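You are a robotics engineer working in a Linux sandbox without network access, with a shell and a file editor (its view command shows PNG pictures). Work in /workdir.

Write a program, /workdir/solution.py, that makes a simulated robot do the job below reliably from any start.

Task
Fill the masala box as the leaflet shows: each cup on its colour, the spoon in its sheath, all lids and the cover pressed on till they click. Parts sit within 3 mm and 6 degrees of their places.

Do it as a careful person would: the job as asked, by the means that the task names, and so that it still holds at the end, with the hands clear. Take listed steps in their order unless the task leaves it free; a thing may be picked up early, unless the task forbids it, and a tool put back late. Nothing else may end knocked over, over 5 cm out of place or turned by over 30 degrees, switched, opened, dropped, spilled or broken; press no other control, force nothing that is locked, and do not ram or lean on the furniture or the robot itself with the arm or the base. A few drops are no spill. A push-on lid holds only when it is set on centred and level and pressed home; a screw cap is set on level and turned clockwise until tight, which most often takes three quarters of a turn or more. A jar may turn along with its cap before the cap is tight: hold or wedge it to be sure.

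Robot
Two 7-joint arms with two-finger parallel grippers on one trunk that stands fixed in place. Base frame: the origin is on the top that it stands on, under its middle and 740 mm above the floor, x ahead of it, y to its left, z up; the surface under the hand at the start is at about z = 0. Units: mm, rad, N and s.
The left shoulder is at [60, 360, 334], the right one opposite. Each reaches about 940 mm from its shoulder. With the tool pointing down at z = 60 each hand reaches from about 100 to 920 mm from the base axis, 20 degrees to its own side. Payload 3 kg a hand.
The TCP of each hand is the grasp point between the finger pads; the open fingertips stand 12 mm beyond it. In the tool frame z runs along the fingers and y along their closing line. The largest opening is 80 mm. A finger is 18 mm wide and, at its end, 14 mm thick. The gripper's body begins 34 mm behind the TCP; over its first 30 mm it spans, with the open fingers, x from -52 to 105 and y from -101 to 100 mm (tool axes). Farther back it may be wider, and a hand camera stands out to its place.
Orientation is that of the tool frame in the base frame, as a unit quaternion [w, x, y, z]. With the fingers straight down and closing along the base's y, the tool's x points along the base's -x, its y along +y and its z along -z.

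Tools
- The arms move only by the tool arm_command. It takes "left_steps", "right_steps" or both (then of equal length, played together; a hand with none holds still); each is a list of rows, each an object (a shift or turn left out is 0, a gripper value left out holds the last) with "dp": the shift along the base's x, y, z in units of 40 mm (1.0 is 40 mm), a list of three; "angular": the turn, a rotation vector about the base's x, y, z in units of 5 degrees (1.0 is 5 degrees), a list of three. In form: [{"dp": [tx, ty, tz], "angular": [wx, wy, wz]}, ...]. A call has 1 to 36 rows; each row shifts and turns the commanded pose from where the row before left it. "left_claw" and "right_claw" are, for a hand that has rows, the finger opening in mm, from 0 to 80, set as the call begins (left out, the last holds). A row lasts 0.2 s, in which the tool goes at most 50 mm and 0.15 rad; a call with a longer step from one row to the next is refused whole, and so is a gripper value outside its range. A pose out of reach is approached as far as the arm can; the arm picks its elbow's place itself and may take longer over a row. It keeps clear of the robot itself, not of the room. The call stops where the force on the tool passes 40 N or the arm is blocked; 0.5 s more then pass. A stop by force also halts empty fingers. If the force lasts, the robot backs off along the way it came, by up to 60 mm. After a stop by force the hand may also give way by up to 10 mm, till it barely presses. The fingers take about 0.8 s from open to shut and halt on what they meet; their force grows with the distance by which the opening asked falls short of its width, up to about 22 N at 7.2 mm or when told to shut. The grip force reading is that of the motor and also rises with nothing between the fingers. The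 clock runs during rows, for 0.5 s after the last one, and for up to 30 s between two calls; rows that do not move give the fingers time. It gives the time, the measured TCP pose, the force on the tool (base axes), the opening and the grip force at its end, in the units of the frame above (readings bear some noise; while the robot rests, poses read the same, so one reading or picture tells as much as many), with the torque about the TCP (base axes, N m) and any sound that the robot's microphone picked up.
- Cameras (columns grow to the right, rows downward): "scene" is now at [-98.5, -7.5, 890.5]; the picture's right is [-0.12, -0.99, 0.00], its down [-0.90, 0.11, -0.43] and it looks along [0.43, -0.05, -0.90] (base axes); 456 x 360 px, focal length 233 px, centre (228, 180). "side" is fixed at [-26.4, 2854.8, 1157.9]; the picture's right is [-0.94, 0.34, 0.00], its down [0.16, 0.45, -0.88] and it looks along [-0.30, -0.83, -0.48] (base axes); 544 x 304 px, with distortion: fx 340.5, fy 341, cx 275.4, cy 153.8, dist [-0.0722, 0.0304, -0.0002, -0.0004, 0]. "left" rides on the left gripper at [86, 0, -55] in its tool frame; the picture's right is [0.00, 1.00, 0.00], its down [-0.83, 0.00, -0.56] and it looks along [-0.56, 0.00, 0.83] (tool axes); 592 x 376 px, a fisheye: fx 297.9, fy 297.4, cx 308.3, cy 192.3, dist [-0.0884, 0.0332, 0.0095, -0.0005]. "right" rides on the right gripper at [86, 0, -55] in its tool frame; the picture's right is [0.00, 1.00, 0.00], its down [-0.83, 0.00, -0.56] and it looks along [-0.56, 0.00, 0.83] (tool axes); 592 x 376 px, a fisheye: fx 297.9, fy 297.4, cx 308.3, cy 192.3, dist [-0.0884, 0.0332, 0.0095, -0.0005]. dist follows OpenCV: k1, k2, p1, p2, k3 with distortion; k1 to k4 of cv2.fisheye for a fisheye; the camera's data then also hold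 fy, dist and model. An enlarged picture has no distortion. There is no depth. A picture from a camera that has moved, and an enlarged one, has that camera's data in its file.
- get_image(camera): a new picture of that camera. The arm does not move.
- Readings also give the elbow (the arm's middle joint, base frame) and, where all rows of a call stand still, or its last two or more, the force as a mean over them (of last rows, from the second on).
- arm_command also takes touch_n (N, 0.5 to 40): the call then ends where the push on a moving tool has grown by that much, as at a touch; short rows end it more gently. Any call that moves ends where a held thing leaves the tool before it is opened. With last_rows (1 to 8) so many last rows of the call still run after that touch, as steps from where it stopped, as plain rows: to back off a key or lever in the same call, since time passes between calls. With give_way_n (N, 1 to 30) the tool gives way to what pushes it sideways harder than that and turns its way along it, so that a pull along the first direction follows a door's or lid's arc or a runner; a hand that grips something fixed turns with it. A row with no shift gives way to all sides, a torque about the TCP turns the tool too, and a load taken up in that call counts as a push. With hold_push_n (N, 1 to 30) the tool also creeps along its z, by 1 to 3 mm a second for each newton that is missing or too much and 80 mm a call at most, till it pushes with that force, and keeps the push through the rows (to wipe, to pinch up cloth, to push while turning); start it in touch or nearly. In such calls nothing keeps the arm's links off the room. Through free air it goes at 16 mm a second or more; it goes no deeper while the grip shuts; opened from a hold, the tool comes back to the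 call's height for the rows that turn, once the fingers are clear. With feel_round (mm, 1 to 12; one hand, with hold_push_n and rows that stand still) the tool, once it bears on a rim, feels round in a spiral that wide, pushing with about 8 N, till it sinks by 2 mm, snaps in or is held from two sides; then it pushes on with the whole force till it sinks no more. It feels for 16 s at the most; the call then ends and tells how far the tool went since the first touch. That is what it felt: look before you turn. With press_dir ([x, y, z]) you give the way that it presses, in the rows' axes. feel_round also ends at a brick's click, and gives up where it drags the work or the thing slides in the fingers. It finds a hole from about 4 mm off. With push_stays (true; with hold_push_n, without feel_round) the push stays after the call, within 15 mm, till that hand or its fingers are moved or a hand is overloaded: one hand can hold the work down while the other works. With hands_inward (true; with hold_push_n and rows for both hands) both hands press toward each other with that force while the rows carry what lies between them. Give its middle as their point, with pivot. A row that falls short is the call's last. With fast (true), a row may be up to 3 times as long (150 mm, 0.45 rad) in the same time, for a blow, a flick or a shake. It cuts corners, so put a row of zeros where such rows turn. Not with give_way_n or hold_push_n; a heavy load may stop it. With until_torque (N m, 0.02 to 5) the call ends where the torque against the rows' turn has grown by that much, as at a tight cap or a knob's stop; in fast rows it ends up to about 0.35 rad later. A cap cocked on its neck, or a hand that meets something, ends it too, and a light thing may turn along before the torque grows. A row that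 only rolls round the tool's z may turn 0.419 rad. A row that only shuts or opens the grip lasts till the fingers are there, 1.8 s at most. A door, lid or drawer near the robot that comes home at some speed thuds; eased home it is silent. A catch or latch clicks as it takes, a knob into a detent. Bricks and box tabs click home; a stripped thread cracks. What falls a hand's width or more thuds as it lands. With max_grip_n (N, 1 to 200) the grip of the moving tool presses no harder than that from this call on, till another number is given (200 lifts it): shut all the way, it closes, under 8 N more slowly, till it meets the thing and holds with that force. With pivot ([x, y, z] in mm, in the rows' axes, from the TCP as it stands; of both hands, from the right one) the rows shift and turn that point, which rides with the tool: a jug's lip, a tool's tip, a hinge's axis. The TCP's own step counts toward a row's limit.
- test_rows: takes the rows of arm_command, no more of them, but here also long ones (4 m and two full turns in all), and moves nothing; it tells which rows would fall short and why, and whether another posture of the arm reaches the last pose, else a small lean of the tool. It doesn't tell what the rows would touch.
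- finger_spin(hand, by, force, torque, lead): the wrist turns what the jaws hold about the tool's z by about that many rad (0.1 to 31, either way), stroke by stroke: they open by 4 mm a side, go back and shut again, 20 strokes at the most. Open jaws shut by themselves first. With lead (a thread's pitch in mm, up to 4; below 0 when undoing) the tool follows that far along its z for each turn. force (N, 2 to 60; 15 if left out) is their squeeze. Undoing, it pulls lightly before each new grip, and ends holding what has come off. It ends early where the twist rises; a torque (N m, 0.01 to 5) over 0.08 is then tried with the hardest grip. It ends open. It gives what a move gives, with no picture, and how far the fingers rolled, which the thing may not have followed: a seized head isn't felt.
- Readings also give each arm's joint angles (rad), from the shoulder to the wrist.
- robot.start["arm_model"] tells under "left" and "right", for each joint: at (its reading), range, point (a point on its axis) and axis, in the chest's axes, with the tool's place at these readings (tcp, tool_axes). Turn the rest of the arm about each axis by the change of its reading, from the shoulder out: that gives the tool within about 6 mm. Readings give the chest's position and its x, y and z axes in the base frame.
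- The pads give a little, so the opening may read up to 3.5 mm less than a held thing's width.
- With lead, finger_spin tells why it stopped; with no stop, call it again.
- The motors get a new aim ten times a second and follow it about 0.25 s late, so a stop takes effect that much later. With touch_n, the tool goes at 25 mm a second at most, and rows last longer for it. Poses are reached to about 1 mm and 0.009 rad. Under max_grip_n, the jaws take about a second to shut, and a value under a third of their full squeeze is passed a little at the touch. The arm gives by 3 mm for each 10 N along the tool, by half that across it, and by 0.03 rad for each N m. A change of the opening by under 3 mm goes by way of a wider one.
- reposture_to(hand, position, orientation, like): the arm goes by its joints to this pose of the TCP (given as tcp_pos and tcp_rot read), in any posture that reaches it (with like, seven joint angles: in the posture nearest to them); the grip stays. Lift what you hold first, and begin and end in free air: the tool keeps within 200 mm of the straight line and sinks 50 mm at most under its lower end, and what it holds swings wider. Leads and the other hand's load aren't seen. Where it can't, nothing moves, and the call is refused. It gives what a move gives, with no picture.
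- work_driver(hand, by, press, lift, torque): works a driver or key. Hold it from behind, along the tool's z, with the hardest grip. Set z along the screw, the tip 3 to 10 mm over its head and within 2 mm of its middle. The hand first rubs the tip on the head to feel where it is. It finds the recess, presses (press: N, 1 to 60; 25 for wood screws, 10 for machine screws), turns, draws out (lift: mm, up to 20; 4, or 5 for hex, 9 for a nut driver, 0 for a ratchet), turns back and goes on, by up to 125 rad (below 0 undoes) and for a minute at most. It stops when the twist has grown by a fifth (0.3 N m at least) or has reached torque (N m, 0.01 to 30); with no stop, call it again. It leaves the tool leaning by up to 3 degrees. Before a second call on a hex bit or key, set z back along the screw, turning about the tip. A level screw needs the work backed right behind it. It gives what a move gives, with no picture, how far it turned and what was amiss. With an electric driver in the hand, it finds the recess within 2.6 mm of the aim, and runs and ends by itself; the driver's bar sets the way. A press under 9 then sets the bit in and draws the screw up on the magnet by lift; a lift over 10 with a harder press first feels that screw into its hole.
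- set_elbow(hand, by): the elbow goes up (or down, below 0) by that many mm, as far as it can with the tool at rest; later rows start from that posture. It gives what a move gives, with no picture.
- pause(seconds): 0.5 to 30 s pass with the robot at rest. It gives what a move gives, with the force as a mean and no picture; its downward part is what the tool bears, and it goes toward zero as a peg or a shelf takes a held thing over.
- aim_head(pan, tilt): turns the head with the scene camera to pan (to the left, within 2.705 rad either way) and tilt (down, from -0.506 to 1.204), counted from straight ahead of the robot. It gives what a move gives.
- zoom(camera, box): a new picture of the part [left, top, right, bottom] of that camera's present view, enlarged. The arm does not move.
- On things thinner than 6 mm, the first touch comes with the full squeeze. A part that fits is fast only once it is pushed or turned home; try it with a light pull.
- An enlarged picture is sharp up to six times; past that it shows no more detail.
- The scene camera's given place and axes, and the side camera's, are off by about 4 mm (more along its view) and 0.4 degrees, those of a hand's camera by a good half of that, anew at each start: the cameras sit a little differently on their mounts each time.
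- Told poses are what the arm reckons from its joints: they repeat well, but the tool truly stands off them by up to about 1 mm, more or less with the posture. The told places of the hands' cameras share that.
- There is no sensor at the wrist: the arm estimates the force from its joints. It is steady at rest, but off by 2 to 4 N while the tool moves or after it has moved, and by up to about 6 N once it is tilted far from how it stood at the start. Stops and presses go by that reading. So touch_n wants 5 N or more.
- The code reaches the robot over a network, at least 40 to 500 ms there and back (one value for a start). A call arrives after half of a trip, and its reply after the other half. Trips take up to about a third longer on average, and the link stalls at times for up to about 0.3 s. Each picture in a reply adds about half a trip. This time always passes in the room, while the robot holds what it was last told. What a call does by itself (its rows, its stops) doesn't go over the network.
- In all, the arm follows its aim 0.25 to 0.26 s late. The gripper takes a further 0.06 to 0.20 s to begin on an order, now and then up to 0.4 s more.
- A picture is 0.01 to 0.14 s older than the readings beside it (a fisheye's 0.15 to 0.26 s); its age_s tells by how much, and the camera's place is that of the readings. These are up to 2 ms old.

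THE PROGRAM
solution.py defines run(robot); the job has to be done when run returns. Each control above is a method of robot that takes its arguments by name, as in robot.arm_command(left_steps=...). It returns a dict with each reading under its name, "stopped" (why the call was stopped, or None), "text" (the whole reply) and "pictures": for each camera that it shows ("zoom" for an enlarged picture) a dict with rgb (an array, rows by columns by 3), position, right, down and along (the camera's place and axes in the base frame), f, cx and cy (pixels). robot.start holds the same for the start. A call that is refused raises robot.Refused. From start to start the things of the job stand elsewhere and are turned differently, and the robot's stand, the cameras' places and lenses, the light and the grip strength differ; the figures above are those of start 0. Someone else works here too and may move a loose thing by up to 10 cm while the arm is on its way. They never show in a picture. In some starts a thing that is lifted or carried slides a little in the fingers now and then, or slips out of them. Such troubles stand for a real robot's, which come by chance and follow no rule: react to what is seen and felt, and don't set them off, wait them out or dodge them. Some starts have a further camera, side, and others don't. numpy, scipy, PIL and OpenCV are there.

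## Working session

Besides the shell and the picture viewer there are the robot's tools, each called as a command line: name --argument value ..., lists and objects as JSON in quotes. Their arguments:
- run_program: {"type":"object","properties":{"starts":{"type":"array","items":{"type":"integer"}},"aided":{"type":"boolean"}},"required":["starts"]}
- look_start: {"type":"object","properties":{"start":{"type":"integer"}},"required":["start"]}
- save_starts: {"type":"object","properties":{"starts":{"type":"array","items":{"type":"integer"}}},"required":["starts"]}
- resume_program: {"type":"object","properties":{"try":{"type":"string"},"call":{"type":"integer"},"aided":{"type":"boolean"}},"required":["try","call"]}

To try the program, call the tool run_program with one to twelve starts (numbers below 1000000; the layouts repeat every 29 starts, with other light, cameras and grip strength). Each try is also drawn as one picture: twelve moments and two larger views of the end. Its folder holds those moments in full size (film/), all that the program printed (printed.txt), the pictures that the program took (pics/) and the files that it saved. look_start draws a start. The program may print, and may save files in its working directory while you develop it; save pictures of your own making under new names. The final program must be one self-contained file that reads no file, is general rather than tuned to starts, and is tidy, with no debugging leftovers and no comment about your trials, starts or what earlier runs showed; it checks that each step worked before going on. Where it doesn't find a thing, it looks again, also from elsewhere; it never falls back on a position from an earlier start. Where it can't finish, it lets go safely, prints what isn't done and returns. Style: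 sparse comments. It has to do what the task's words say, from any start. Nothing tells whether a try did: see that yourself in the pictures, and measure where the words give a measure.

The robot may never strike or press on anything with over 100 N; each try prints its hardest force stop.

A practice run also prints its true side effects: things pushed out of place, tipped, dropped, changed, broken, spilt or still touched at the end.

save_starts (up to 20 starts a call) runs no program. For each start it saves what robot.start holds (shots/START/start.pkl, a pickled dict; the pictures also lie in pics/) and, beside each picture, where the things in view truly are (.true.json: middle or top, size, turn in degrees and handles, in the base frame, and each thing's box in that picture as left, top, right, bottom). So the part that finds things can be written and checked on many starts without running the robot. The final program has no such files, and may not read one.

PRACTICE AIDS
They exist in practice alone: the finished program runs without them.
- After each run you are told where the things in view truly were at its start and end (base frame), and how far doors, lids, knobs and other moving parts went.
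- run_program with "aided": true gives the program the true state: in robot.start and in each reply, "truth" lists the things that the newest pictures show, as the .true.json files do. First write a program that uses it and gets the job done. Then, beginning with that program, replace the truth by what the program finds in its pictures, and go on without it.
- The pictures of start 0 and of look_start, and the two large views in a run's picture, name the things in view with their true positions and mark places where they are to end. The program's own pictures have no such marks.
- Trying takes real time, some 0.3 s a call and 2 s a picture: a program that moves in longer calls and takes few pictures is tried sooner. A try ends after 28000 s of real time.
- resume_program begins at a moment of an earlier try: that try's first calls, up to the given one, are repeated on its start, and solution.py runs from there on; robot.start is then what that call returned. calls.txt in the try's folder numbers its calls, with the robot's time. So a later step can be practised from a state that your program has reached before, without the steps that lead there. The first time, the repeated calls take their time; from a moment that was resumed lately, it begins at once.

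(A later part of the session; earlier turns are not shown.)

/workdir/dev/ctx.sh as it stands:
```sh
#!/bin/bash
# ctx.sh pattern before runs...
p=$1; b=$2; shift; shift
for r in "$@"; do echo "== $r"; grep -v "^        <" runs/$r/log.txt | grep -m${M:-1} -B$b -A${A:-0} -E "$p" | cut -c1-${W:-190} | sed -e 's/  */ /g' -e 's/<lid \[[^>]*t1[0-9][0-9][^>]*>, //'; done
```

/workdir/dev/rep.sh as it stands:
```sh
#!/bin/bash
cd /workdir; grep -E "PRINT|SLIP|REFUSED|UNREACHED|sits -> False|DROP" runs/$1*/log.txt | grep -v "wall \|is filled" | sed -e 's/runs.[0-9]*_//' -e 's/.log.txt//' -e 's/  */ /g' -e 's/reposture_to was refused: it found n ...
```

run_program --starts '[26,20,302,307,314,292,317,293,295,296,318,294]' --aided true

```text
start 26: the program ran to its end; ended at 996 s after 556 calls; force stops 0; side effects: none; picture: runs/019_start26/film.png
truly, at the start (base frame, mm): masala box middle [403.0, -164.0, 33.0], turned -96.0 degrees; salt cup middle [487.0, 21.0, 31.0], turned 142.0 degrees; turmeric cup middle [571.0, 169.0, 19.0], turned -178.0 degrees; pepper cup middle [418.0, 181.0, 31.0], turned 129.0 degrees; chilli cup middle [161.0, 227.0, 19.0], turned 7.0 degrees; cardamom cup middle [419.0, 340.0, 19.0], turned 57.0 degrees; coriander cup middle [333.0, 243.0, 31.0], turned -105.0 degrees; fenugreek cup middle [166.0, 154.0, 19.0], turned 169.0 degrees; spice spoon middle [252.0, 45.0, 41.0], turned -90.0 degrees; cup lid middle [267.0, 354.0, 12.0], turned -42.0 degrees; cup lid middle [216.0, -55.0, 12.0], turned 20.0 degrees; cup lid middle [571.0, 292.0, 12.0], turned 21.0 degrees; cup lid middle [176.0, 35.0, 12.0], turned -174.0 degrees; cup lid middle [207.0, -343.0, 21.0], turned -94.0 degrees; window cover middle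 [418.0, -445.0, 30.0], turned -90.0 degrees; masala leaflet middle [642.0, -145.0, 133.0], turned -90.0 degrees
truly, at the end (base frame, mm): masala box middle [405.0, -161.0, 33.0], turned -107.0 degrees; salt cup middle [406.0, -161.0, 23.0], turned 134.0 degrees; turmeric cup middle [387.0, -222.0, 23.0], turned -85.0 degrees; pepper cup middle [449.0, -207.0, 23.0], turned -97.0 degrees; chilli cup middle [467.0, -146.0, 23.0], turned 28.0 degrees; cardamom cup middle [424.0, -100.0, 23.0], turned -45.0 degrees; coriander cup middle [361.0, -114.0, 23.0], turned -132.0 degrees; fenugreek cup middle [343.0, -176.0, 23.0], turned -87.0 degrees; spice spoon middle [487.0, -185.0, 33.0], turned -111.0 degrees; cup lid middle [387.0, -222.0, 46.0], turned 2.0 degrees; cup lid middle [449.0, -207.0, 46.0], turned -157.0 degrees; cup lid middle [406.0, -161.0, 46.0], turned 2.0 degrees; cup lid middle [424.0, -100.0, 46.0], turned 123.0 degrees; cup lid middle [361.0, -114.0, 46.0], turned 161.0 degrees; cup lid middle [343.0, -176.0, 46.0], turned 51.0 degrees; cup lid middle [467.0, -146.0, 46.0], turned -114.0 degrees
The masala box is filled and closed.
wall 1812 cpu 114 calls 556 rss 191

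start 20: the program ran to its end; ended at 758 s after 509 calls; force stops 0; side effects: none; picture: runs/019_start20/film.png
truly, at the start (base frame, mm): masala box middle [294.0, -45.0, 33.0], turned 42.0 degrees; salt cup middle [494.0, 169.0, 31.0], turned -173.0 degrees; turmeric cup middle [408.0, 155.0, 31.0], turned -90.0 degrees; pepper cup middle [534.0, 434.0, 19.0], turned -50.0 degrees; chilli cup middle [238.0, 226.0, 31.0], turned -45.0 degrees; cardamom cup middle [238.0, 434.0, 19.0], turned 176.0 degrees; coriander cup middle [365.0, 333.0, 31.0], turned -69.0 degrees; fenugreek cup middle [324.0, 170.0, 31.0], turned -105.0 degrees; spice spoon middle [252.0, 145.0, 41.0], turned -90.0 degrees; cup lid middle [375.0, 443.0, 12.0], turned -38.0 degrees; cup lid middle [412.0, 246.0, 24.0], turned 175.0 degrees; cup lid middle [203.0, 326.0, 20.0], turned -87.0 degrees; cup lid middle [494.0, 273.0, 24.0], turned 0.0 degrees; cup lid middle [174.0, -249.0, 12.0], turned 7.0 degrees; cup lid middle [265.0, -385.0, 24.0], turned 104.0 degrees; cup lid middle [300.0, -522.0, 12.0], turned 74.0 degrees
truly, at the end (base frame, mm): masala box middle [296.0, -44.0, 33.0], turned 37.0 degrees; salt cup middle [297.0, -44.0, 23.0], turned -172.0 degrees; turmeric cup middle [346.0, -4.0, 23.0], turned -113.0 degrees; pepper cup middle [287.0, 20.0, 23.0], turned -153.0 degrees; chilli cup middle [237.0, -19.0, 23.0], turned -87.0 degrees; cardamom cup middle [245.0, -82.0, 23.0], turned 142.0 degrees; coriander cup middle [304.0, -107.0, 23.0], turned 38.0 degrees; fenugreek cup middle [355.0, -68.0, 23.0], turned 82.0 degrees; spice spoon middle [244.0, 23.0, 33.0], turned 38.0 degrees; cup lid middle [287.0, 20.0, 46.0], turned -121.0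 degrees; cup lid middle [237.0, -19.0, 46.0], turned 56.0 degrees; cup lid middle [304.0, -107.0, 46.0], turned 1.0 degrees; cup lid middle [297.0, -44.0, 46.0], turned -1.0 degrees; cup lid middle [245.0, -82.0, 46.0], turned -17.0 degrees; cup lid middle [355.0, -68.0, 46.0], turned -119.0 degrees; cup lid middle [346.0, -4.0, 46.0], turned 161.0 degrees
The masala box is filled and closed.
wall 1529 cpu 101 calls 509 rss 189

start 302: the program ran to its end; ended at 629 s after 426 calls; force stops 0; side effects: none; picture: runs/019_start302/film.png
truly, at the start (base frame, mm): masala box middle [401.0, -172.0, 33.0], turned -104.0 degrees; salt cup middle [173.0, 59.0, 19.0], turned -8.0 degrees; turmeric cup middle [412.0, -8.0, 25.0], turned 83.0 degrees; pepper cup middle [526.0, 149.0, 31.0], turned -36.0 degrees; chilli cup middle [420.0, 83.0, 31.0], turned 133.0 degrees; cardamom cup middle [570.0, 237.0, 19.0], turned -75.0 degrees; coriander cup middle [429.0, 249.0, 31.0], turned -74.0 degrees; fenugreek cup middle [259.0, 341.0, 19.0], turned 146.0 degrees; cup lid middle [399.0, 345.0, 12.0], turned -89.0 degrees; cup lid middle [329.0, 177.0, 24.0], turned -90.0 degrees; cup lid middle [174.0, 245.0, 12.0], turned 98.0 degrees; cup lid middle [189.0, -25.0, 12.0], turned 152.0 degrees; cup lid middle [200.0, -135.0, 12.0], turned 172.0 degrees; cup lid middle [246.0, -362.0, 24.0], turned 179.0 degrees; window cover middle [389.0, -462.0, 30.0], turned 174.0 degrees; masala leaflet middle [642.0, -145.0, 133.0], turned -90.0 degrees
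truly, at the end (base frame, mm): masala box middle [401.0, -172.0, 33.0], turned -104.0 degrees; salt cup middle [401.0, -172.0, 23.0], turned -1.0 degrees; turmeric cup middle [386.0, -233.0, 23.0], turned 70.0 degrees; pepper cup middle [447.0, -216.0, 23.0], turned 121.0 degrees; chilli cup middle [462.0, -153.0, 23.0], turned -169.0 degrees; cardamom cup middle [416.0, -109.0, 23.0], turned -39.0 degrees; coriander cup middle [354.0, -128.0, 23.0], turned -17.0 degrees; fenugreek cup middle [339.0, -190.0, 23.0], turned -158.0 degrees; spice spoon middle [483.0, -191.0, 33.0], turned -104.0 degrees; cup lid middle [416.0, -109.0, 46.0], turned -102.0 degrees; cup lid middle [401.0, -172.0, 46.0], turned -83.0 degrees; cup lid middle [354.0, -128.0, 46.0], turned 124.0 degrees; cup lid middle [462.0, -153.0, 46.0], turned -141.0 degrees; cup lid middle [447.0, -216.0, 46.0], turned -1.0 degrees; cup lid middle [339.0, -190.0, 46.0], turned -165.0 degrees; cup lid middle [386.0, -233.0, 46.0], turned -23.0 degrees
The masala box is filled and closed.
wall 1259 cpu 70 calls 425 rss 189

start 307: the program ran to its end; ended at 669 s after 437 calls; force stops 0; side effects: none; picture: runs/019_start307/film.png
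truly, at the start (base frame, mm): masala box middle [366.0, -117.0, 33.0], turned 2.0 degrees; salt cup middle [563.0, 196.0, 19.0], turned 55.0 degrees; turmeric cup middle [363.0, 331.0, 19.0], turned 169.0 degrees; pepper cup middle [517.0, 341.0, 19.0], turned -52.0 degrees; chilli cup middle [176.0, 205.0, 19.0], turned -98.0 degrees; cardamom cup middle [468.0, 145.0, 31.0], turned 47.0 degrees; coriander cup middle [265.0, 334.0, 19.0], turned 24.0 degrees; fenugreek cup middle [308.0, 68.0, 31.0], turned -36.0 degrees; cup lid middle [192.0, 73.0, 18.0], turned -103.0 degrees; cup lid middle [375.0, 225.0, 24.0], turned 173.0 degrees; cup lid middle [398.0, 49.0, 24.0], turned 104.0 degrees; cup lid middle [195.0, -30.0, 12.0], turned -133.0 degrees; cup lid middle [230.0, -419.0, 24.0], turned -27.0 degrees; cup lid middle [271.0, -604.0, 20.0], turned 36.0 degrees; window cover middle [412.0, -407.0, 30.0], turned 0.0 degrees; masala leaflet middle [642.0, -145.0, 133.0], turned -90.0 degrees
truly, at the end (base frame, mm): masala box middle [364.0, -119.0, 33.0], turned -4.0 degrees; salt cup middle [363.0, -119.0, 23.0], turned 48.0 degrees; turmeric cup middle [428.0, -123.0, 23.0], turned 175.0 degrees; pepper cup middle [400.0, -67.0, 23.0], turned -136.0 degrees; chilli cup middle [336.0, -62.0, 23.0], turned -62.0 degrees; cardamom cup middle [300.0, -114.0, 23.0], turned 58.0 degrees; coriander cup middle [328.0, -172.0, 23.0], turned 60.0 degrees; fenugreek cup middle [392.0, -177.0, 23.0], turned -50.0 degrees; spice spoon middle [370.0, -34.0, 33.0], turned -4.0 degrees; cup lid middle [300.0, -114.0, 46.0], turned -63.0 degrees; cup lid middle [328.0, -172.0, 46.0], turned -172.0 degrees; cup lid middle [363.0, -119.0, 46.0], turned 106.0 degrees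; cup lid middle [400.0, -67.0, 46.0], turned 152.0 degrees; cup lid middle [392.0, -177.0, 46.0], turned -121.0 degrees; cup lid middle [428.0, -123.0, 46.0], turned 22.0 degrees; cup lid middle [336.0, -62.0, 46.0], turned 24.0 degrees
The masala box is filled and closed.
wall 1393 cpu 83 calls 437 rss 190

start 314: the program ran to its end; ended at 619 s after 390 calls; force stops 0; side effects: none; picture: runs/019_start314/film.png
truly, at the start (base frame, mm): masala box middle [419.0, -226.0, 33.0], turned 81.0 degrees; salt cup middle [465.0, 45.0, 31.0], turned 117.0 degrees; turmeric cup middle [288.0, -3.0, 31.0], turned -7.0 degrees; pepper cup middle [580.0, 64.0, 19.0], turned -22.0 degrees; chilli cup middle [385.0, 246.0, 19.0], turned 139.0 degrees; cardamom cup middle [264.0, 214.0, 26.0], turned 148.0 degrees; coriander cup middle [490.0, 224.0, 25.0], turned -79.0 degrees; fenugreek cup middle [199.0, 50.0, 25.0], turned 123.0 degrees; spice spoon middle [252.0, -55.0, 41.0], turned -90.0 degrees; cup lid middle [583.0, 149.0, 12.0], turned 22.0 degrees; cup lid middle [329.0, 77.0, 24.0], turned -90.0 degrees; cup lid middle [165.0, -121.0, 12.0], turned 81.0 degrees; cup lid middle [192.0, -231.0, 12.0], turned -7.0 degrees; cup lid middle [479.0, -391.0, 21.0], turned 105.0 degrees; cup lid middle [250.0, -339.0, 12.0], turned 35.0 degrees; cup lid middle [232.0, -699.0, 19.0], turned 144.0 degrees
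truly, at the end (base frame, mm): masala box middle [417.0, -225.0, 33.0], turned 78.0 degrees; salt cup middle [416.0, -224.0, 23.0], turned 55.0 degrees; turmeric cup middle [430.0, -162.0, 23.0], turned -20.0 degrees; pepper cup middle [370.0, -182.0, 23.0], turned -33.0 degrees; chilli cup middle [357.0, -245.0, 23.0], turned 148.0 degrees; cardamom cup middle [404.0, -287.0, 23.0], turned -75.0 degrees; coriander cup middle [465.0, -267.0, 23.0], turned -81.0 degrees; fenugreek cup middle [478.0, -204.0, 23.0], turned 12.0 degrees; spice spoon middle [333.0, -207.0, 33.0], turned 78.0 degrees; cup lid middle [416.0, -224.0, 46.0], turned -39.0 degrees; cup lid middle [357.0, -245.0, 46.0], turned -121.0 degrees; cup lid middle [370.0, -182.0, 46.0], turned 70.0 degrees; cup lid middle [430.0, -162.0, 46.0], turned 179.0 degrees; cup lid middle [465.0, -267.0, 46.0], turned 92.0 degrees; cup lid middle [478.0, -204.0, 46.0], turned -179.0 degrees; cup lid middle [404.0, -287.0, 46.0], turned -148.0 degrees
The masala box is filled and closed.
wall 1307 cpu 61 calls 384 rss 190

start 292: the program ran to its end; ended at 585 s after 413 calls; force stops 0; side effects: none; picture: runs/019_start292/film.png
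truly, at the start (base frame, mm): masala box middle [363.0, -271.0, 33.0], turned -91.0 degrees; salt cup middle [172.0, 83.0, 19.0], turned 131.0 degrees; turmeric cup middle [345.0, -81.0, 31.0], turned 165.0 degrees; pepper cup middle [355.0, 249.0, 19.0], turned 70.0 degrees; chilli cup middle [230.0, 248.0, 19.0], turned 70.0 degrees; cardamom cup middle [509.0, 76.0, 31.0], turned 138.0 degrees; coriander cup middle [465.0, 219.0, 25.0], turned 173.0 degrees; fenugreek cup middle [324.0, 101.0, 31.0], turned -180.0 degrees; cup lid middle [180.0, -42.0, 12.0], turned 65.0 degrees; cup lid middle [198.0, -173.0, 12.0], turned 163.0 degrees; cup lid middle [252.0, 155.0, 24.0], turned -90.0 degrees; cup lid middle [454.0, -20.0, 24.0], turned 8.0 degrees; cup lid middle [264.0, -499.0, 24.0], turned 99.0 degrees; cup lid middle [205.0, -291.0, 12.0], turned 158.0 degrees; window cover middle [482.0, -617.0, 29.0], turned 177.0 degrees; masala leaflet middle [642.0, -245.0, 133.0], turned -90.0 degrees
truly, at the end (base frame, mm): masala box middle [364.0, -271.0, 33.0], turned -91.0 degrees; salt cup middle [364.0, -271.0, 23.0], turned -161.0 degrees; turmeric cup middle [363.0, -335.0, 23.0], turned 163.0 degrees; pepper cup middle [419.0, -303.0, 23.0], turned -131.0 degrees; chilli cup middle [421.0, -240.0, 23.0], turned 178.0 degrees; cardamom cup middle [366.0, -207.0, 23.0], turned -103.0 degrees; coriander cup middle [309.0, -238.0, 23.0], turned 172.0 degrees; fenugreek cup middle [308.0, -302.0, 23.0], turned 139.0 degrees; spice spoon middle [449.0, -272.0, 33.0], turned -91.0 degrees; cup lid middle [419.0, -303.0, 46.0], turned -76.0 degrees; cup lid middle [366.0, -207.0, 46.0], turned -29.0 degrees; cup lid middle [421.0, -240.0, 46.0], turned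 -51.0 degrees; cup lid middle [364.0, -271.0, 46.0], turned 7.0 degrees; cup lid middle [308.0, -302.0, 46.0], turned 158.0 degrees; cup lid middle [309.0, -238.0, 46.0], turned 6.0 degrees; cup lid middle [363.0, -335.0, 46.0], turned 54.0 degrees
The masala box is filled and closed.
wall 1217 cpu 70 calls 408 rss 191

start 317: the program ran to its end; ended at 802 s after 496 calls; force stops 0; side effects: none; picture: runs/019_start317/film.png
truly, at the start (base frame, mm): masala box middle [326.0, -191.0, 33.0], turned -93.0 degrees; salt cup middle [354.0, 64.0, 31.0], turned -4.0 degrees; turmeric cup middle [113.0, 42.0, 19.0], turned 68.0 degrees; pepper cup middle [269.0, 267.0, 26.0], turned -74.0 degrees; chilli cup middle [522.0, 113.0, 19.0], turned 12.0 degrees; cardamom cup middle [262.0, 5.0, 31.0], turned 53.0 degrees; coriander cup middle [120.0, 152.0, 19.0], turned -102.0 degrees; fenugreek cup middle [131.0, -117.0, 19.0], turned -32.0 degrees; cup lid middle [357.0, 287.0, 12.0], turned -20.0 degrees; cup lid middle [508.0, 253.0, 12.0], turned -6.0 degrees; cup lid middle [181.0, 232.0, 23.0], turned -9.0 degrees; cup lid middle [275.0, 111.0, 24.0], turned -3.0 degrees; cup lid middle [147.0, -254.0, 12.0], turned -49.0 degrees; cup lid middle [383.0, -389.0, 24.0], turned 101.0 degrees; window cover middle [366.0, -589.0, 30.0], turned 165.0 degrees; masala leaflet middle [592.0, -195.0, 133.0], turned -90.0 degrees
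truly, at the end (base frame, mm): masala box middle [328.0, -192.0, 33.0], turned -93.0 degrees; salt cup middle [328.0, -191.0, 23.0], turned 3.0 degrees; turmeric cup middle [325.0, -256.0, 23.0], turned 25.0 degrees; pepper cup middle [381.0, -227.0, 23.0], turned -78.0 degrees; chilli cup middle [385.0, -163.0, 23.0], turned 69.0 degrees; cardamom cup middle [331.0, -129.0, 23.0], turned 10.0 degrees; coriander cup middle [274.0, -157.0, 23.0], turned -75.0 degrees; fenugreek cup middle [271.0, -221.0, 23.0], turned -16.0 degrees; spice spoon middle [413.0, -197.0, 33.0], turned -93.0 degrees; cup lid middle [331.0, -129.0, 46.0], turned -103.0 degrees; cup lid middle [328.0, -191.0, 46.0], turned 121.0 degrees; cup lid middle [325.0, -256.0, 46.0], turned 5.0 degrees; cup lid middle [381.0, -227.0, 46.0], turned -76.0 degrees; cup lid middle [274.0, -157.0, 46.0], turned -73.0 degrees; cup lid middle [271.0, -221.0, 46.0], turned 154.0 degrees; cup lid middle [385.0, -163.0, 46.0], turned 178.0 degrees
The masala box is filled and closed.
wall 1526 cpu 78 calls 490 rss 191

start 293: the program ran to its end; ended at 790 s after 466 calls; force stops 0; side effects: none; picture: runs/019_start293/film.png
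truly, at the start (base frame, mm): masala box middle [349.0, -155.0, 33.0], turned -171.0 degrees; salt cup middle [387.0, 74.0, 31.0], turned 81.0 degrees; turmeric cup middle [160.0, -97.0, 19.0], turned -3.0 degrees; pepper cup middle [312.0, 320.0, 25.0], turned 24.0 degrees; chilli cup middle [441.0, 155.0, 31.0], turned -94.0 degrees; cardamom cup middle [546.0, 176.0, 25.0], turned 85.0 degrees; coriander cup middle [472.0, 270.0, 31.0], turned -35.0 degrees; fenugreek cup middle [560.0, 264.0, 19.0], turned -8.0 degrees; spice spoon middle [252.0, 45.0, 41.0], turned -90.0 degrees; cup lid middle [176.0, 37.0, 12.0], turned 159.0 degrees; cup lid middle [153.0, 233.0, 12.0], turned 175.0 degrees; cup lid middle [221.0, 345.0, 12.0], turned 52.0 degrees; cup lid middle [245.0, 204.0, 24.0], turned 84.0 degrees; cup lid middle [152.0, -261.0, 12.0], turned 176.0 degrees; cup lid middle [295.0, -616.0, 18.0], turned -83.0 degrees; window cover middle [464.0, -507.0, 30.0], turned 169.0 degrees
truly, at the end (base frame, mm): masala box middle [349.0, -156.0, 33.0], turned -171.0 degrees; salt cup middle [350.0, -155.0, 23.0], turned 50.0 degrees; turmeric cup middle [286.0, -166.0, 23.0], turned 65.0 degrees; pepper cup middle [325.0, -215.0, 23.0], turned 84.0 degrees; chilli cup middle [389.0, -206.0, 23.0], turned 24.0 degrees; cardamom cup middle [412.0, -146.0, 23.0], turned -77.0 degrees; coriander cup middle [372.0, -97.0, 23.0], turned -126.0 degrees; fenugreek cup middle [308.0, -106.0, 23.0], turned 91.0 degrees; spice spoon middle [362.0, -240.0, 33.0], turned -171.0 degrees; cup lid middle [350.0, -155.0, 46.0], turned 138.0 degrees; cup lid middle [286.0, -166.0, 46.0], turned -47.0 degrees; cup lid middle [308.0, -106.0, 46.0], turned 119.0 degrees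; cup lid middle [389.0, -206.0, 46.0], turned -158.0 degrees; cup lid middle [372.0, -97.0, 46.0], turned 5.0 degrees; cup lid middle [412.0, -146.0, 46.0], turned 97.0 degrees; cup lid middle [325.0, -215.0, 46.0], turned -54.0 degrees
The masala box is filled and closed.
wall 1481 cpu 82 calls 460 rss 189

start 295: the program ran to its end; ended at 654 s after 417 calls; force stops 0; side effects: none; picture: runs/019_start295/film.png
truly, at the start (base frame, mm): masala box middle [407.0, -167.0, 33.0], turned -95.0 degrees; salt cup middle [556.0, 155.0, 19.0], turned 91.0 degrees; turmeric cup middle [205.0, -158.0, 19.0], turned 2.0 degrees; pepper cup middle [483.0, 111.0, 31.0], turned -99.0 degrees; chilli cup middle [253.0, 215.0, 31.0], turned 74.0 degrees; cardamom cup middle [443.0, 341.0, 19.0], turned 20.0 degrees; coriander cup middle [289.0, 346.0, 19.0], turned -53.0 degrees; fenugreek cup middle [358.0, 132.0, 31.0], turned -115.0 degrees; cup lid middle [398.0, 243.0, 24.0], turned -146.0 degrees; cup lid middle [166.0, 184.0, 12.0], turned 97.0 degrees; cup lid middle [180.0, -49.0, 12.0], turned 21.0 degrees; cup lid middle [506.0, 242.0, 24.0], turned -18.0 degrees; cup lid middle [183.0, -245.0, 12.0], turned 136.0 degrees; cup lid middle [305.0, -607.0, 20.0], turned -32.0 degrees; window cover middle [418.0, -445.0, 30.0], turned -90.0 degrees; masala leaflet middle [646.0, -146.0, 133.0], turned -89.0 degrees
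truly, at the end (base frame, mm): masala box middle [407.0, -167.0, 33.0], turned -105.0 degrees; salt cup middle [406.0, -167.0, 23.0], turned 84.0 degrees; turmeric cup middle [390.0, -229.0, 23.0], turned -2.0 degrees; pepper cup middle [453.0, -213.0, 23.0], turned -111.0 degrees; chilli cup middle [469.0, -150.0, 23.0], turned 79.0 degrees; cardamom cup middle [424.0, -106.0, 23.0], turned 143.0 degrees; coriander cup middle [361.0, -122.0, 23.0], turned -9.0 degrees; fenugreek cup middle [346.0, -184.0, 23.0], turned -120.0 degrees; spice spoon middle [490.0, -189.0, 33.0], turned -105.0 degrees; cup lid middle [469.0, -150.0, 46.0], turned 179.0 degrees; cup lid middle [390.0, -229.0, 46.0], turned 132.0 degrees; cup lid middle [453.0, -213.0, 46.0], turned 38.0 degrees; cup lid middle [406.0, -167.0, 46.0], turned -40.0 degrees; cup lid middle [346.0, -184.0, 46.0], turned 120.0 degrees; cup lid middle [361.0, -122.0, 46.0], turned -73.0 degrees; cup lid middle [424.0, -106.0, 46.0], turned 176.0 degrees
The masala box is filled and closed.
wall 1348 cpu 68 calls 417 rss 190

start 296: the program ran to its end; ended at 679 s after 415 calls; force stops 0; side effects: none; picture: runs/019_start296/film.png
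truly, at the start (base frame, mm): masala box middle [372.0, -245.0, 33.0], turned -90.0 degrees; salt cup middle [582.0, 38.0, 19.0], turned -112.0 degrees; turmeric cup middle [425.0, 248.0, 19.0], turned 13.0 degrees; pepper cup middle [494.0, -87.0, 31.0], turned -3.0 degrees; chilli cup middle [366.0, 122.0, 31.0], turned -179.0 degrees; cardamom cup middle [545.0, 153.0, 25.0], turned -6.0 degrees; coriander cup middle [329.0, 218.0, 25.0], turned 96.0 degrees; fenugreek cup middle [220.0, -245.0, 19.0], turned -55.0 degrees; spice spoon middle [252.0, -55.0, 41.0], turned -90.0 degrees; cup lid middle [174.0, -61.0, 12.0], turned 29.0 degrees; cup lid middle [388.0, -78.0, 24.0], turned 4.0 degrees; cup lid middle [246.0, 197.0, 24.0], turned 25.0 degrees; cup lid middle [402.0, 35.0, 24.0], turned 31.0 degrees; cup lid middle [239.0, -403.0, 22.0], turned -37.0 degrees; cup lid middle [238.0, -580.0, 24.0], turned 27.0 degrees; cup lid middle [173.0, -678.0, 12.0], turned 102.0 degrees
truly, at the end (base frame, mm): masala box middle [372.0, -246.0, 33.0], turned -91.0 degrees; salt cup middle [373.0, -246.0, 23.0], turned -122.0 degrees; turmeric cup middle [372.0, -310.0, 23.0], turned 123.0 degrees; pepper cup middle [428.0, -279.0, 23.0], turned 16.0 degrees; chilli cup middle [428.0, -215.0, 23.0], turned 41.0 degrees; cardamom cup middle [373.0, -182.0, 23.0], turned 155.0 degrees; coriander cup middle [317.0, -214.0, 23.0], turned 71.0 degrees; fenugreek cup middle [316.0, -277.0, 23.0], turned -56.0 degrees; spice spoon middle [458.0, -248.0, 33.0], turned -92.0 degrees; cup lid middle [428.0, -279.0, 46.0], turned 48.0 degrees; cup lid middle [373.0, -246.0, 46.0], turned 43.0 degrees; cup lid middle [373.0, -182.0, 46.0], turned 135.0 degrees; cup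 lid middle [428.0, -215.0, 46.0], turned -129.0 degrees; cup lid middle [317.0, -214.0, 46.0], turned -106.0 degrees; cup lid middle [316.0, -277.0, 46.0], turned 89.0 degrees; cup lid middle [372.0, -310.0, 46.0], turned -99.0 degrees
The masala box is filled and closed.
wall 1355 cpu 65 calls 414 rss 191

start 318: the program ran to its end; ended at 642 s after 435 calls; force stops 0; side effects: none; picture: runs/019_start318/film.png
truly, at the start (base frame, mm): masala box middle [372.0, -145.0, 33.0], turned -90.0 degrees; salt cup middle [487.0, 55.0, 31.0], turned -90.0 degrees; turmeric cup middle [327.0, 20.0, 31.0], turned 169.0 degrees; pepper cup middle [467.0, 338.0, 19.0], turned 115.0 degrees; chilli cup middle [363.0, 111.0, 31.0], turned -104.0 degrees; cardamom cup middle [410.0, -8.0, 26.0], turned -71.0 degrees; coriander cup middle [312.0, 349.0, 19.0], turned -143.0 degrees; fenugreek cup middle [582.0, 176.0, 19.0], turned 17.0 degrees; cup lid middle [161.0, 225.0, 12.0], turned -72.0 degrees; cup lid middle [185.0, 42.0, 12.0], turned -87.0 degrees; cup lid middle [221.0, 333.0, 12.0], turned 16.0 degrees; cup lid middle [270.0, 133.0, 24.0], turned 46.0 degrees; cup lid middle [205.0, -310.0, 22.0], turned -153.0 degrees; cup lid middle [204.0, -214.0, 12.0], turned -169.0 degrees; window cover middle [416.0, -420.0, 30.0], turned -88.0 degrees; masala leaflet middle [642.0, -145.0, 133.0], turned -90.0 degrees
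truly, at the end (base frame, mm): masala box middle [371.0, -147.0, 33.0], turned -90.0 degrees; salt cup middle [371.0, -146.0, 23.0], turned -150.0 degrees; turmeric cup middle [370.0, -211.0, 23.0], turned 139.0 degrees; pepper cup middle [426.0, -179.0, 23.0], turned -95.0 degrees; chilli cup middle [427.0, -114.0, 23.0], turned -104.0 degrees; cardamom cup middle [371.0, -83.0, 23.0], turned -51.0 degrees; coriander cup middle [316.0, -115.0, 23.0], turned -153.0 degrees; fenugreek cup middle [315.0, -178.0, 23.0], turned 26.0 degrees; spice spoon middle [456.0, -147.0, 33.0], turned -90.0 degrees; cup lid middle [370.0, -211.0, 46.0], turned 48.0 degrees; cup lid middle [426.0, -179.0, 46.0], turned 104.0 degrees; cup lid middle [315.0, -178.0, 46.0], turned -166.0 degrees; cup lid middle [427.0, -114.0, 46.0], turned 36.0 degrees; cup lid middle [316.0, -115.0, 46.0], turned 116.0 degrees; cup lid middle [371.0, -146.0, 46.0], turned 152.0 degrees; cup lid middle [371.0, -83.0, 46.0], turned 1.0 degrees
The masala box is filled and closed.
wall 1303 cpu 73 calls 431 rss 188

start 294: the program ran to its end; ended at 834 s after 554 calls; force stops 0; side effects: none; picture: runs/019_start294/film.png
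truly, at the start (base frame, mm): masala box middle [397.0, -188.0, 33.0], turned -90.0 degrees; salt cup middle [431.0, 44.0, 31.0], turned 59.0 degrees; turmeric cup middle [343.0, -1.0, 27.0], turned -77.0 degrees; pepper cup middle [407.0, 283.0, 31.0], turned -60.0 degrees; chilli cup middle [195.0, 118.0, 25.0], turned 55.0 degrees; cardamom cup middle [438.0, 152.0, 31.0], turned 114.0 degrees; coriander cup middle [292.0, 262.0, 31.0], turned 175.0 degrees; fenugreek cup middle [563.0, 249.0, 19.0], turned 70.0 degrees; spice spoon middle [252.0, 45.0, 41.0], turned -90.0 degrees; cup lid middle [203.0, -72.0, 12.0], turned -159.0 degrees; cup lid middle [285.0, 115.0, 24.0], turned -3.0 degrees; cup lid middle [208.0, 235.0, 22.0], turned -59.0 degrees; cup lid middle [260.0, 352.0, 12.0], turned 131.0 degrees; cup lid middle [401.0, -363.0, 24.0], turned -42.0 degrees; cup lid middle [156.0, -259.0, 12.0], turned -97.0 degrees; window cover middle [389.0, -547.0, 30.0], turned 91.0 degrees
truly, at the end (base frame, mm): masala box middle [399.0, -188.0, 33.0], turned -95.0 degrees; salt cup middle [399.0, -189.0, 23.0], turned 30.0 degrees; turmeric cup middle [394.0, -253.0, 23.0], turned -123.0 degrees; pepper cup middle [452.0, -225.0, 23.0], turned 116.0 degrees; chilli cup middle [456.0, -160.0, 23.0], turned 70.0 degrees; cardamom cup middle [404.0, -124.0, 23.0], turned 140.0 degrees; coriander cup middle [347.0, -153.0, 23.0], turned -150.0 degrees; fenugreek cup middle [341.0, -216.0, 23.0], turned -4.0 degrees; spice spoon middle [484.0, -195.0, 33.0], turned -95.0 degrees; cup lid middle [452.0, -225.0, 46.0], turned 54.0 degrees; cup lid middle [456.0, -160.0, 46.0], turned -37.0 degrees; cup lid middle [341.0, -216.0, 46.0], turned 148.0 degrees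; cup lid middle [394.0, -253.0, 46.0], turned -164.0 degrees; cup lid middle [399.0, -189.0, 46.0], turned -52.0 degrees; cup lid middle [347.0, -153.0, 46.0], turned -142.0 degrees; cup lid middle [404.0, -124.0, 46.0], turned -141.0 degrees
The masala box is filled and closed.
wall 1639 cpu 116 calls 554 rss 190
```

```bash
cd /workdir; dev/rep.sh 019; grep -c "lower ->" runs/019*/log.txt | tr '\n' ' '
```

```text
start20:[426 625] UNREACHED right way [197.7 327.5 34.3] lean 22 yaw 163 [0.37, 1.14, 1.11, 1.7, -0.83, 0.82, -1.15]
start20:[426 625] PRINT coriander cup capped and seated: the right arm cannot get there
start26:[390 697] PRINT coriander cup capped and seated: the left arm cannot get there
start26:[398 713] PRINT coriander cup capped and seated: the left arm cannot get there
start26:[502 898] SLIP right arm_command [ 431.7 -447.6 129.7]
start26:[502 898] PRINT cover pressed on: the cover slipped out of the right hand
start292:[344 493] REFUSED right noway [-1.61, 0.1, 2.54, 2.93, 2.66, -0.43, 1.04] [1.0, 0.16, -0.05, 2.45, 0.02, 0.53, -0.3] [ 201.2 -279.6 120.5] [3
start292:[344 493] REFUSED right noway [-1.61, 0.1, 2.54, 2.93, 2.66, -0.43, 1.04] [-0.31, 0.13, 1.24, 2.69, 1.34, 0.05, 0.37] [ 201.2 -279.6 120.5] [
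start292:[345 495] REFUSED right noway [-0.97, 0.11, 1.91, 2.81, 1.98, -0.18, 0.72] [-0.31, 0.13, 1.24, 2.69, 1.34, 0.05, 0.37] [ 314.2 -168.5 120. ] 
start292:[345 495] REFUSED right noway [-0.97, 0.11, 1.91, 2.81, 1.98, -0.18, 0.72] [0.88, 0.16, 0.04, 2.45, -0.01, 0.53, 0.23] [ 314.2 -168.5 120. ] 
start292:[345 495] REFUSED right noway [-0.97, 0.11, 1.91, 2.81, 1.98, -0.18, 0.72] [-0.05, 0.14, 0.98, 2.63, 0.99, 0.17, 0.47] [ 314.2 -168.5 120. ] 
start293:[260 443] REFUSED left noway [-0.39, 0.55, 1.3, 2.3, -0.74, 0.83, -0.12] [-1.57, 1.24, 1.55, 2.86, -1.16, 1.71, 0.52] [374.4 -44.6 172.2] [25
start293:[261 445] REFUSED left noway [-0.98, 0.85, 1.42, 2.59, -0.92, 1.24, 0.18] [-1.57, 1.24, 1.55, 2.86, -1.16, 1.71, 0.52] [334.9 187.4 98.6] [25
start293:[262 447] REFUSED left noway [-1.28, 0.99, 1.48, 2.73, -1.01, 1.43, 0.33] [-1.57, 1.24, 1.55, 2.86, -1.16, 1.71, 0.52] [292. 264.4 97. ] [256
start293:[262 447] REFUSED left noway [-1.28, 0.99, 1.48, 2.73, -1.01, 1.43, 0.33] [-2.12, 1.42, 1.44, 2.86, -1.1, 1.61, 1.24] [292. 264.4 97. ] [260.
start293:[263 449] REFUSED left noway [-1.7, 1.18, 1.47, 2.8, -1.04, 1.49, 0.77] [-2.12, 1.42, 1.44, 2.86, -1.1, 1.61, 1.24] [275.9 323.3 96.2] [260. 
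start293:[264 450] REFUSED left noway [-1.9, 1.28, 1.46, 2.83, -1.06, 1.53, 0.99] [-2.12, 1.42, 1.44, 2.86, -1.1, 1.61, 1.24] [266.8 345.1 99.7] [260.
start293:[269 454] UNREACHED left way [221.1 345.5 26.9] lean 30 yaw -10 [-1.75, 0.78, 1.6, 2.86, -0.82, 1.27, 0.59]
start293:[269 454] PRINT turmeric cup capped and seated: the left arm cannot get there
start294:[202 295] SLIP left arm_command [213.9 -85.4 119. ]
start294:[202 295] PRINT pepper cup capped and seated: the lid slipped out of the left hand
start294:[369 540] UNREACHED left way [202. 234.7 34.4] lean 10 yaw 9 [2.3, 0.06, -1.92, 2.82, -2.74, -0.49, -2.98]
start294:[369 540] PRINT fenugreek cup capped and seated: the left arm cannot get there
start294:[501 748] SLIP right reposture_to [ 414.6 -184.7 175.1]
start294:[501 748] PRINT cover pressed on: the cover slipped out of the right hand
start295:[283 446] PRINT turmeric cup capped and seated: the left hand was stopped on its way in
start296:[325 519] REFUSED right noway [-0.74, -0.2, 1.32, 2.55, 0.1, 1.16, -0.32] [-1.38, 0.49, 1.69, 2.63, -0.53, 1.21, 0.27] [ 351.7 -188.9 172.5] 
start302:[405 599] REFUSED right noway [-0.54, -0.74, 0.0, 2.25, 0.0, 1.63, -0.54] [-2.13, 0.47, 1.74, 2.61, -0.5, 0.96, 0.58] [ 330. -519.7 520.2] [ 
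start307:[335 514] PRINT coriander cup capped and seated: the lid is out of reach
start307:[339 520] PRINT coriander cup capped and seated: the lid is out of reach
start314:[258 381] REFUSED left noway [0.71, -0.02, 0.06, 2.64, 0.01, 0.52, 0.06] [0.94, 0.55, 0.36, 1.92, 0.09, 0.79, 1.18] [368. 63.4 152.7] [ 210.1
start314:[259 384] REFUSED left noway [0.85, 0.26, 0.18, 2.28, 0.06, 0.65, 0.62] [0.94, 0.55, 0.36, 1.92, 0.09, 0.79, 1.18] [320.8 -94.1 137.7] [ 210.
start314:[260 385] REFUSED left noway [0.9, 0.4, 0.26, 2.1, 0.08, 0.72, 0.9] [0.94, 0.55, 0.36, 1.92, 0.09, 0.79, 1.18] [ 271.3 -167.8 126.9] [ 210.1 
start314:[295 459] REFUSED left noway [1.12, 0.39, 0.04, 2.03, -0.03, 0.73, 0.53] [1.05, 0.75, 0.23, 1.59, 0.14, 0.74, 1.81] [ 298.4 -190.3 155.4] [ 2
start314:[296 461] REFUSED left noway [1.08, 0.57, 0.14, 1.8, 0.05, 0.74, 1.18] [1.05, 0.75, 0.23, 1.59, 0.14, 0.74, 1.81] [ 282.3 -263. 137. ] [ 264.
start314:[296 461] REFUSED left noway [1.08, 0.57, 0.14, 1.8, 0.05, 0.74, 1.18] [1.07, 0.66, 0.19, 1.69, 0.09, 0.74, 1.5] [ 282.3 -263. 137. ] [ 273. 
start317:[113 162] sits -> False <spoon [ 410.6 -196.8 4.4] t0.3 y-2.8 s0.39> box err [-0.8 -1.3 0.1] tilt 0 yaw -3.0
start317:[412 674] REFUSED left noway [1.5, 0.03, -0.65, 2.77, -0.58, 0.12, -2.25] [-0.67, 0.07, 1.43, 2.73, -2.67, -0.44, -1.98] [315.1 23.6 130. ] [
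start317:[416 683] UNREACHED left way [119.6 151.1 56.8] lean 15 yaw 60 [-1.83, 0.23, 2.6, 2.92, -2.77, -0.38, -1.65]
start317:[418 685] UNREACHED left way [119.6 151.1 56.8] lean 15 yaw 50 [-1.74, 0.19, 2.5, 2.88, -2.77, -0.42, -1.84]
start317:[420 686] UNREACHED left way [119.6 151.1 56.8] lean 15 yaw 70 [-1.89, 0.28, 2.72, 2.94, -2.81, -0.35, -1.4]
start317:[422 688] UNREACHED left way [119.7 151.1 56.8] lean 15 yaw 40 [-1.58, 0.13, 2.37, 2.83, -2.77, -0.47, -2.0]
start317:[422 688] PRINT coriander cup capped and seated: the left arm cannot get there
start317:[422 688] REFUSED left noway [-1.58, 0.13, 2.37, 2.83, -2.77, -0.47, -2.0] [0.86, 0.24, 0.04, 2.3, -0.01, 0.86, 0.03] [139.5 167.5 147.4] [35
start317:[422 688] REFUSED left noway [-1.58, 0.13, 2.37, 2.83, -2.77, -0.47, -2.0] [-0.36, 0.19, 1.2, 2.56, -1.39, 0.19, -0.98] [139.5 167.5 147.4] [
start317:[423 691] REFUSED left noway [-0.98, 0.16, 1.8, 2.69, -2.09, -0.13, -1.48] [-0.36, 0.19, 1.2, 2.56, -1.39, 0.19, -0.98] [215.5 9. 171.7] [324
start317:[423 691] REFUSED left noway [-0.98, 0.16, 1.8, 2.69, -2.09, -0.13, -1.48] [0.85, 0.2, 0.15, 2.39, -0.3, 0.78, -0.51] [215.5 9. 171.7] [323.9
start317:[423 691] REFUSED left noway [-0.98, 0.16, 1.8, 2.69, -2.09, -0.13, -1.48] [-0.07, 0.18, 0.98, 2.54, -1.2, 0.32, -1.0] [215.5 9. 171.7] [325.
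start318:[287 411] REFUSED right noway [0.73, 0.95, 0.6, 1.24, 0.19, 1.29, 1.18] [1.04, 0.95, -0.04, 1.18, -0.71, 1.22, -1.1] [271.5 320.5 173.9] [541
start318:[339 511] REFUSED left noway [0.16, -0.01, 0.22, 1.95, 0.16, 1.24, -1.26] [0.97, 0.72, 0.32, 1.64, 0.32, 0.87, -1.98] [557.6 132.5 382. ] [ 2
start318:[340 512] REFUSED left noway [0.55, 0.35, 0.3, 1.8, 0.22, 1.06, -1.61] [0.97, 0.72, 0.32, 1.64, 0.32, 0.87, -1.98] [ 461.2 -128.1 262.5] [ 22
start318:[341 514] REFUSED left noway [0.74, 0.54, 0.33, 1.72, 0.26, 0.96, -1.79] [0.97, 0.72, 0.32, 1.64, 0.32, 0.87, -1.98] [ 354.9 -232.5 194.1] [ 
runs/019_start20/log.txt:29 runs/019_start26/log.txt:33 runs/019_start292/log.txt:27 runs/019_start293/log.txt:31 runs/019_start294/log.txt:31 runs/019_start295/log.txt:26 runs/019_start296/log.txt:28 runs/019_start302/log.txt:28 runs/019_start307/log.txt:25 runs/019_start314/log.txt:25 runs/019_start317/log.txt:33 runs/019_start318/log.txt:30 
```

View /workdir/runs/019_start26/film.png

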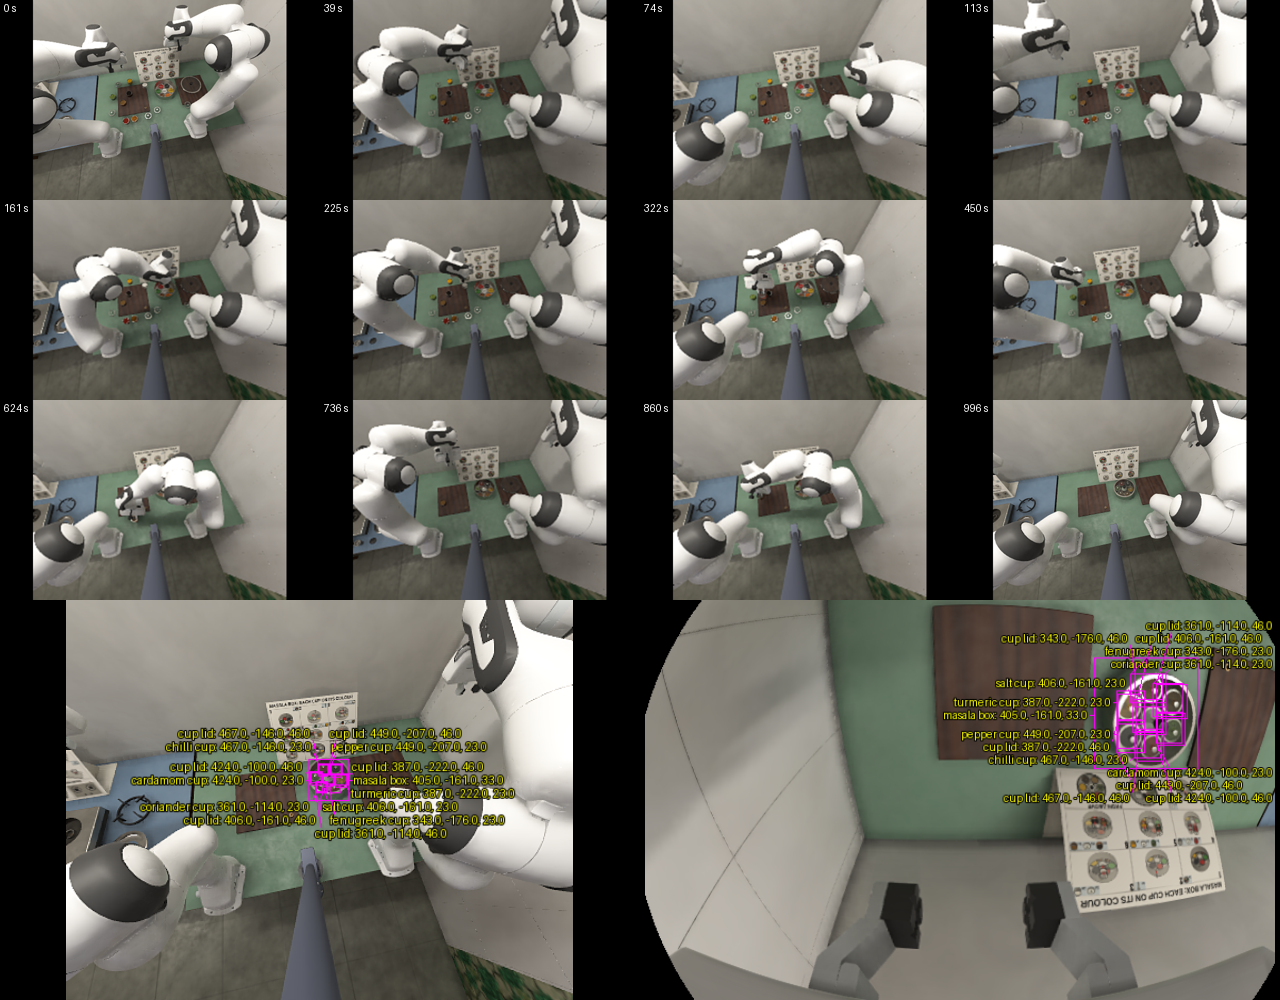

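```bash
cd /workdir; W=170 A=1 dev/ctx.sh "stopped on its way in" 9 019_start295; W=170 A=14 dev/ctx.sh "out of reach" 4 019_start307;  grep -E "measure -> <box|sits" runs/019_start295/log.txt | sed -e 's/  */ /g' | cut -c1-150 | awk '{print $1,$2,$3,$NF}' | tr '\n' ';'
```

```text
== 019_start295
[268 421] grip -> 22.8 
[271 425] sits -> True <capped cardamom [ 425.2 -105.9 5.1] t0.1 s0.76> box err [1.3 0.1 0.1] tilt 0 yaw -15.0
[271 425] fill (turmeric)
[276 434] inspect -> None left <cup turmeric [ 205.7 -157.4 0.2] t0.0 s0.78> err [ 0.7 0.6 -0.3] tilt 0
[276 434] choose -> (left, <lid [167. 182.6 -0.5] t0.0 s0.56>) pitch 0
[276 434] pick (left, <lid [167. 182.6 -0.5] t0.0 s0.56>)
[277 439] grip -> 30.2 
[281 444] measure -> <lid [166.2 183.9 -0.5] t0.0 s0.65> err [ 0.2 -0.1 -0.5] tilt 0
[283 446] ! arm_command stopped in row 5 (left hand): the arm was blocked (arm near the robot's body); the commanded pose is now the measured one []
[283 446] PRINT turmeric cup capped and seated: the left hand was stopped on its way in
[283 446] clear_hands ()
== 019_start307
[335 514] choose -> (None, None, None) 
[335 514] shift ((<lid [570.1 -19. 15.1] t51.0 s0.57>))
[335 514] choose -> (None, None, None) 
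[335 514] choose -> (None, None, None) 
[335 514] PRINT coriander cup capped and seated: the lid is out of reach
[335 514] clear_hands ()
[336 518] fill (coriander)
[339 520] inspect -> None right <cup coriander [264.8 334.9 0.4] t0.0 s0.70> err [-0.2 0.9 -0.1] tilt 0
[339 520] choose -> (None, None, None) 
[339 520] shift ((<lid [570.1 -19. 15.1] t51.0 s0.57>))
[339 520] choose -> (None, None, None) 
[339 520] choose -> (None, None, None) 
[339 520] PRINT coriander cup capped and seated: the lid is out of reach
[339 520] clear_hands ()
[339 520] survey ()
[380 578] survey -> None 
[380 578] fill (coriander)
[383 585] inspect -> None right <cup coriander [264.6 334.5 0.2] t0.0 s0.76> err [-0.4 0.5 -0.3] tilt 0
[383 585] choose -> (right, <lid [374.8 223.4 11.5] t0.0 s0.78>) pitch 30
[103 130] measure -5.0;[110 139] sits -5.0;[153 192] measure -5.0;[161 222] sits -10.0;[189 263] measure -10.0;[196 276] sits -10.0;[223 311] measure -10.0;[231 340] sits -11.0;[263 395] measure -11.0;[271 425] sits -15.0;[316 498] measure -15.0;[323 510] sits -15.0;[350 547] measure -15.0;[357 558] sits -15.0;[390 612] measure -15.0;[397 624] sits -15.0;[411 642] measure -15.0;
```

```bash
cd /workdir; grep -v "^        <" runs/019_start294/log.txt | tail -32 | cut -c1-200 | sed -e 's/  */ /g'; W=170 A=8 dev/ctx.sh "cannot get there" 10 019_start26
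```

```text
[484 720] lower -> -0.2 way [ 346.4 -151.5 59.9] lean 15 yaw -35 off [ 0.5 -0.9 -0.2] F [-0.5 1.6 4.6]
[485 721] grip -> 23.5 
[488 725] sits -> True <capped coriander [ 346.8 -152.7 4. ] t0.2 s0.82> box err [0. 0.7 0. ] tilt 0 yaw -5.0
[488 725] choose -> (right, <cover [-7.7 0. 28.9] t165.0 s0.00>, <cover [ 390.1 -544.9 13.6] t0.5 s0.80>) pitch 15
[488 725] pick (right, <cover [-7.7 0. 28.9] t165.0 s0.00>, <cover [ 390.1 -544.9 13.6] t0.5 s0.80>)
[489 727] grip -> 45.6 
[495 737] measure -> <cover [ 389.6 -545.5 14.7] t0.5 s0.74> 
[498 742] lower -> 0.2 way [ 389.9 -545.6 44.6] lean 16 yaw -30 off [-0.2 -0.5 0.2] F [-2. 1.4 1.7]
[499 743] grip -> 26.9 
[500 746] press_on (right, B<box [ 399. -188.3 0. ] t0.0 y-4.5 s0.74>, 18)
[501 748] ! reposture_to stopped (right hand): the held thing left the tool; the commanded pose is now the measured one ['heard: thud']
[501 748] SLIP right reposture_to [ 414.6 -184.7 175.1]
[501 748] PRINT cover pressed on: the cover slipped out of the right hand
[501 748] clear_hands ()
[502 749] grip -> 25.9 
[502 749] survey ()
[534 802] survey -> None 
[534 802] choose -> (right, <cover [-7.7 0. 28.9] t165.0 s0.00>, <cover [ 451.7 -474.6 12.7] t0.1 s0.83>) pitch 15
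[534 802] pick (right, <cover [-7.7 0. 28.9] t165.0 s0.00>, <cover [ 451.7 -474.6 12.7] t0.1 s0.83>)
[535 806] grip -> 46.1 
[539 809] measure -> <cover [ 452. -473.9 14.3] t0.3 s0.74> 
[542 814] lower -> -0.5 way [ 452.2 -473.9 44.3] lean 15 yaw -20 off [-0.3 0.3 -0.5] F [-2.2 0.8 0.8]
[543 815] grip -> 26.9 
[544 818] press_on (right, B<box [ 400.5 -187.9 -1.3] t0.0 y-4.5 s0.77>, 18)
[548 822] measure_load -> None [-8.3 0.6 27.7] ax [15.7 -0.1] s0.73
[548 822] measure -> <box [ 399.8 -187.3 -0.1] t0.0 y-4.4 s0.65> err [ 0.8 1.7 -0.1] tilt 0 yaw -5.0
[551 827] ! arm_command stopped in row 11 (right hand): TOUCH; the com ['heard: snap']
[551 827] lower -> 1.0 way [ 399.6 -187.9 85.7] lean 16 yaw 16 off [-0.8 -0.4 1. ] F [-0.6 0.2 -1.8]
[552 828] grip -> 35.8 
[553 830] clear_hands ()
[554 834] PRINT The masala box is filled and closed.
[554 834] PRINT wall 1639 cpu 116 calls 554 rss 190
== 019_start26
[382 680] sits -> True <capped fenugreek [ 342.6 -175.7 3.7] t0.2 s0.79> box err [0.3 0.7 0.3] tilt 0 yaw -17.0
[382 680] fill (coriander)
[385 684] inspect -> None left <cup coriander [333. 243. 12.5] t0.0 s0.72> err [ 0. -0. -0.] tilt 0
[385 684] choose -> (None, None, None) 
[385 684] shift ((<lid [ 208.5 -347.2 5.8] t19.2 s0.73>))
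[385 684] choose -> (left, <lid [ 208.5 -347.2 5.8] t19.2 s0.73>) pitch -48
[385 684] pick (left, <lid [ 208.5 -347.2 5.8] t19.2 s0.73>)
[386 690] grip -> 29.7 
[390 697] measure -> None 
[390 697] search (left, <lid [ 208.5 -347.2 5.8] t19.2 s0.73>)
[390 697] PRINT coriander cup capped and seated: the left arm cannot get there
[390 697] clear_hands ()
[391 700] fill (coriander)
[394 704] inspect -> None left <cup coriander [333.1 243.9 12.3] t0.0 s0.77> err [ 0.1 0.9 -0.2] tilt 0
[394 704] choose -> (None, None, None) 
[394 704] shift ((<lid [ 208.5 -347.2 5.8] t19.2 s0.73>))
[394 704] choose -> (left, <lid [ 208.5 -347.2 5.8] t19.2 s0.73>) pitch -48
[394 704] pick (left, <lid [ 208.5 -347.2 5.8] t19.2 s0.73>)
[398 713] measure -> None 
```

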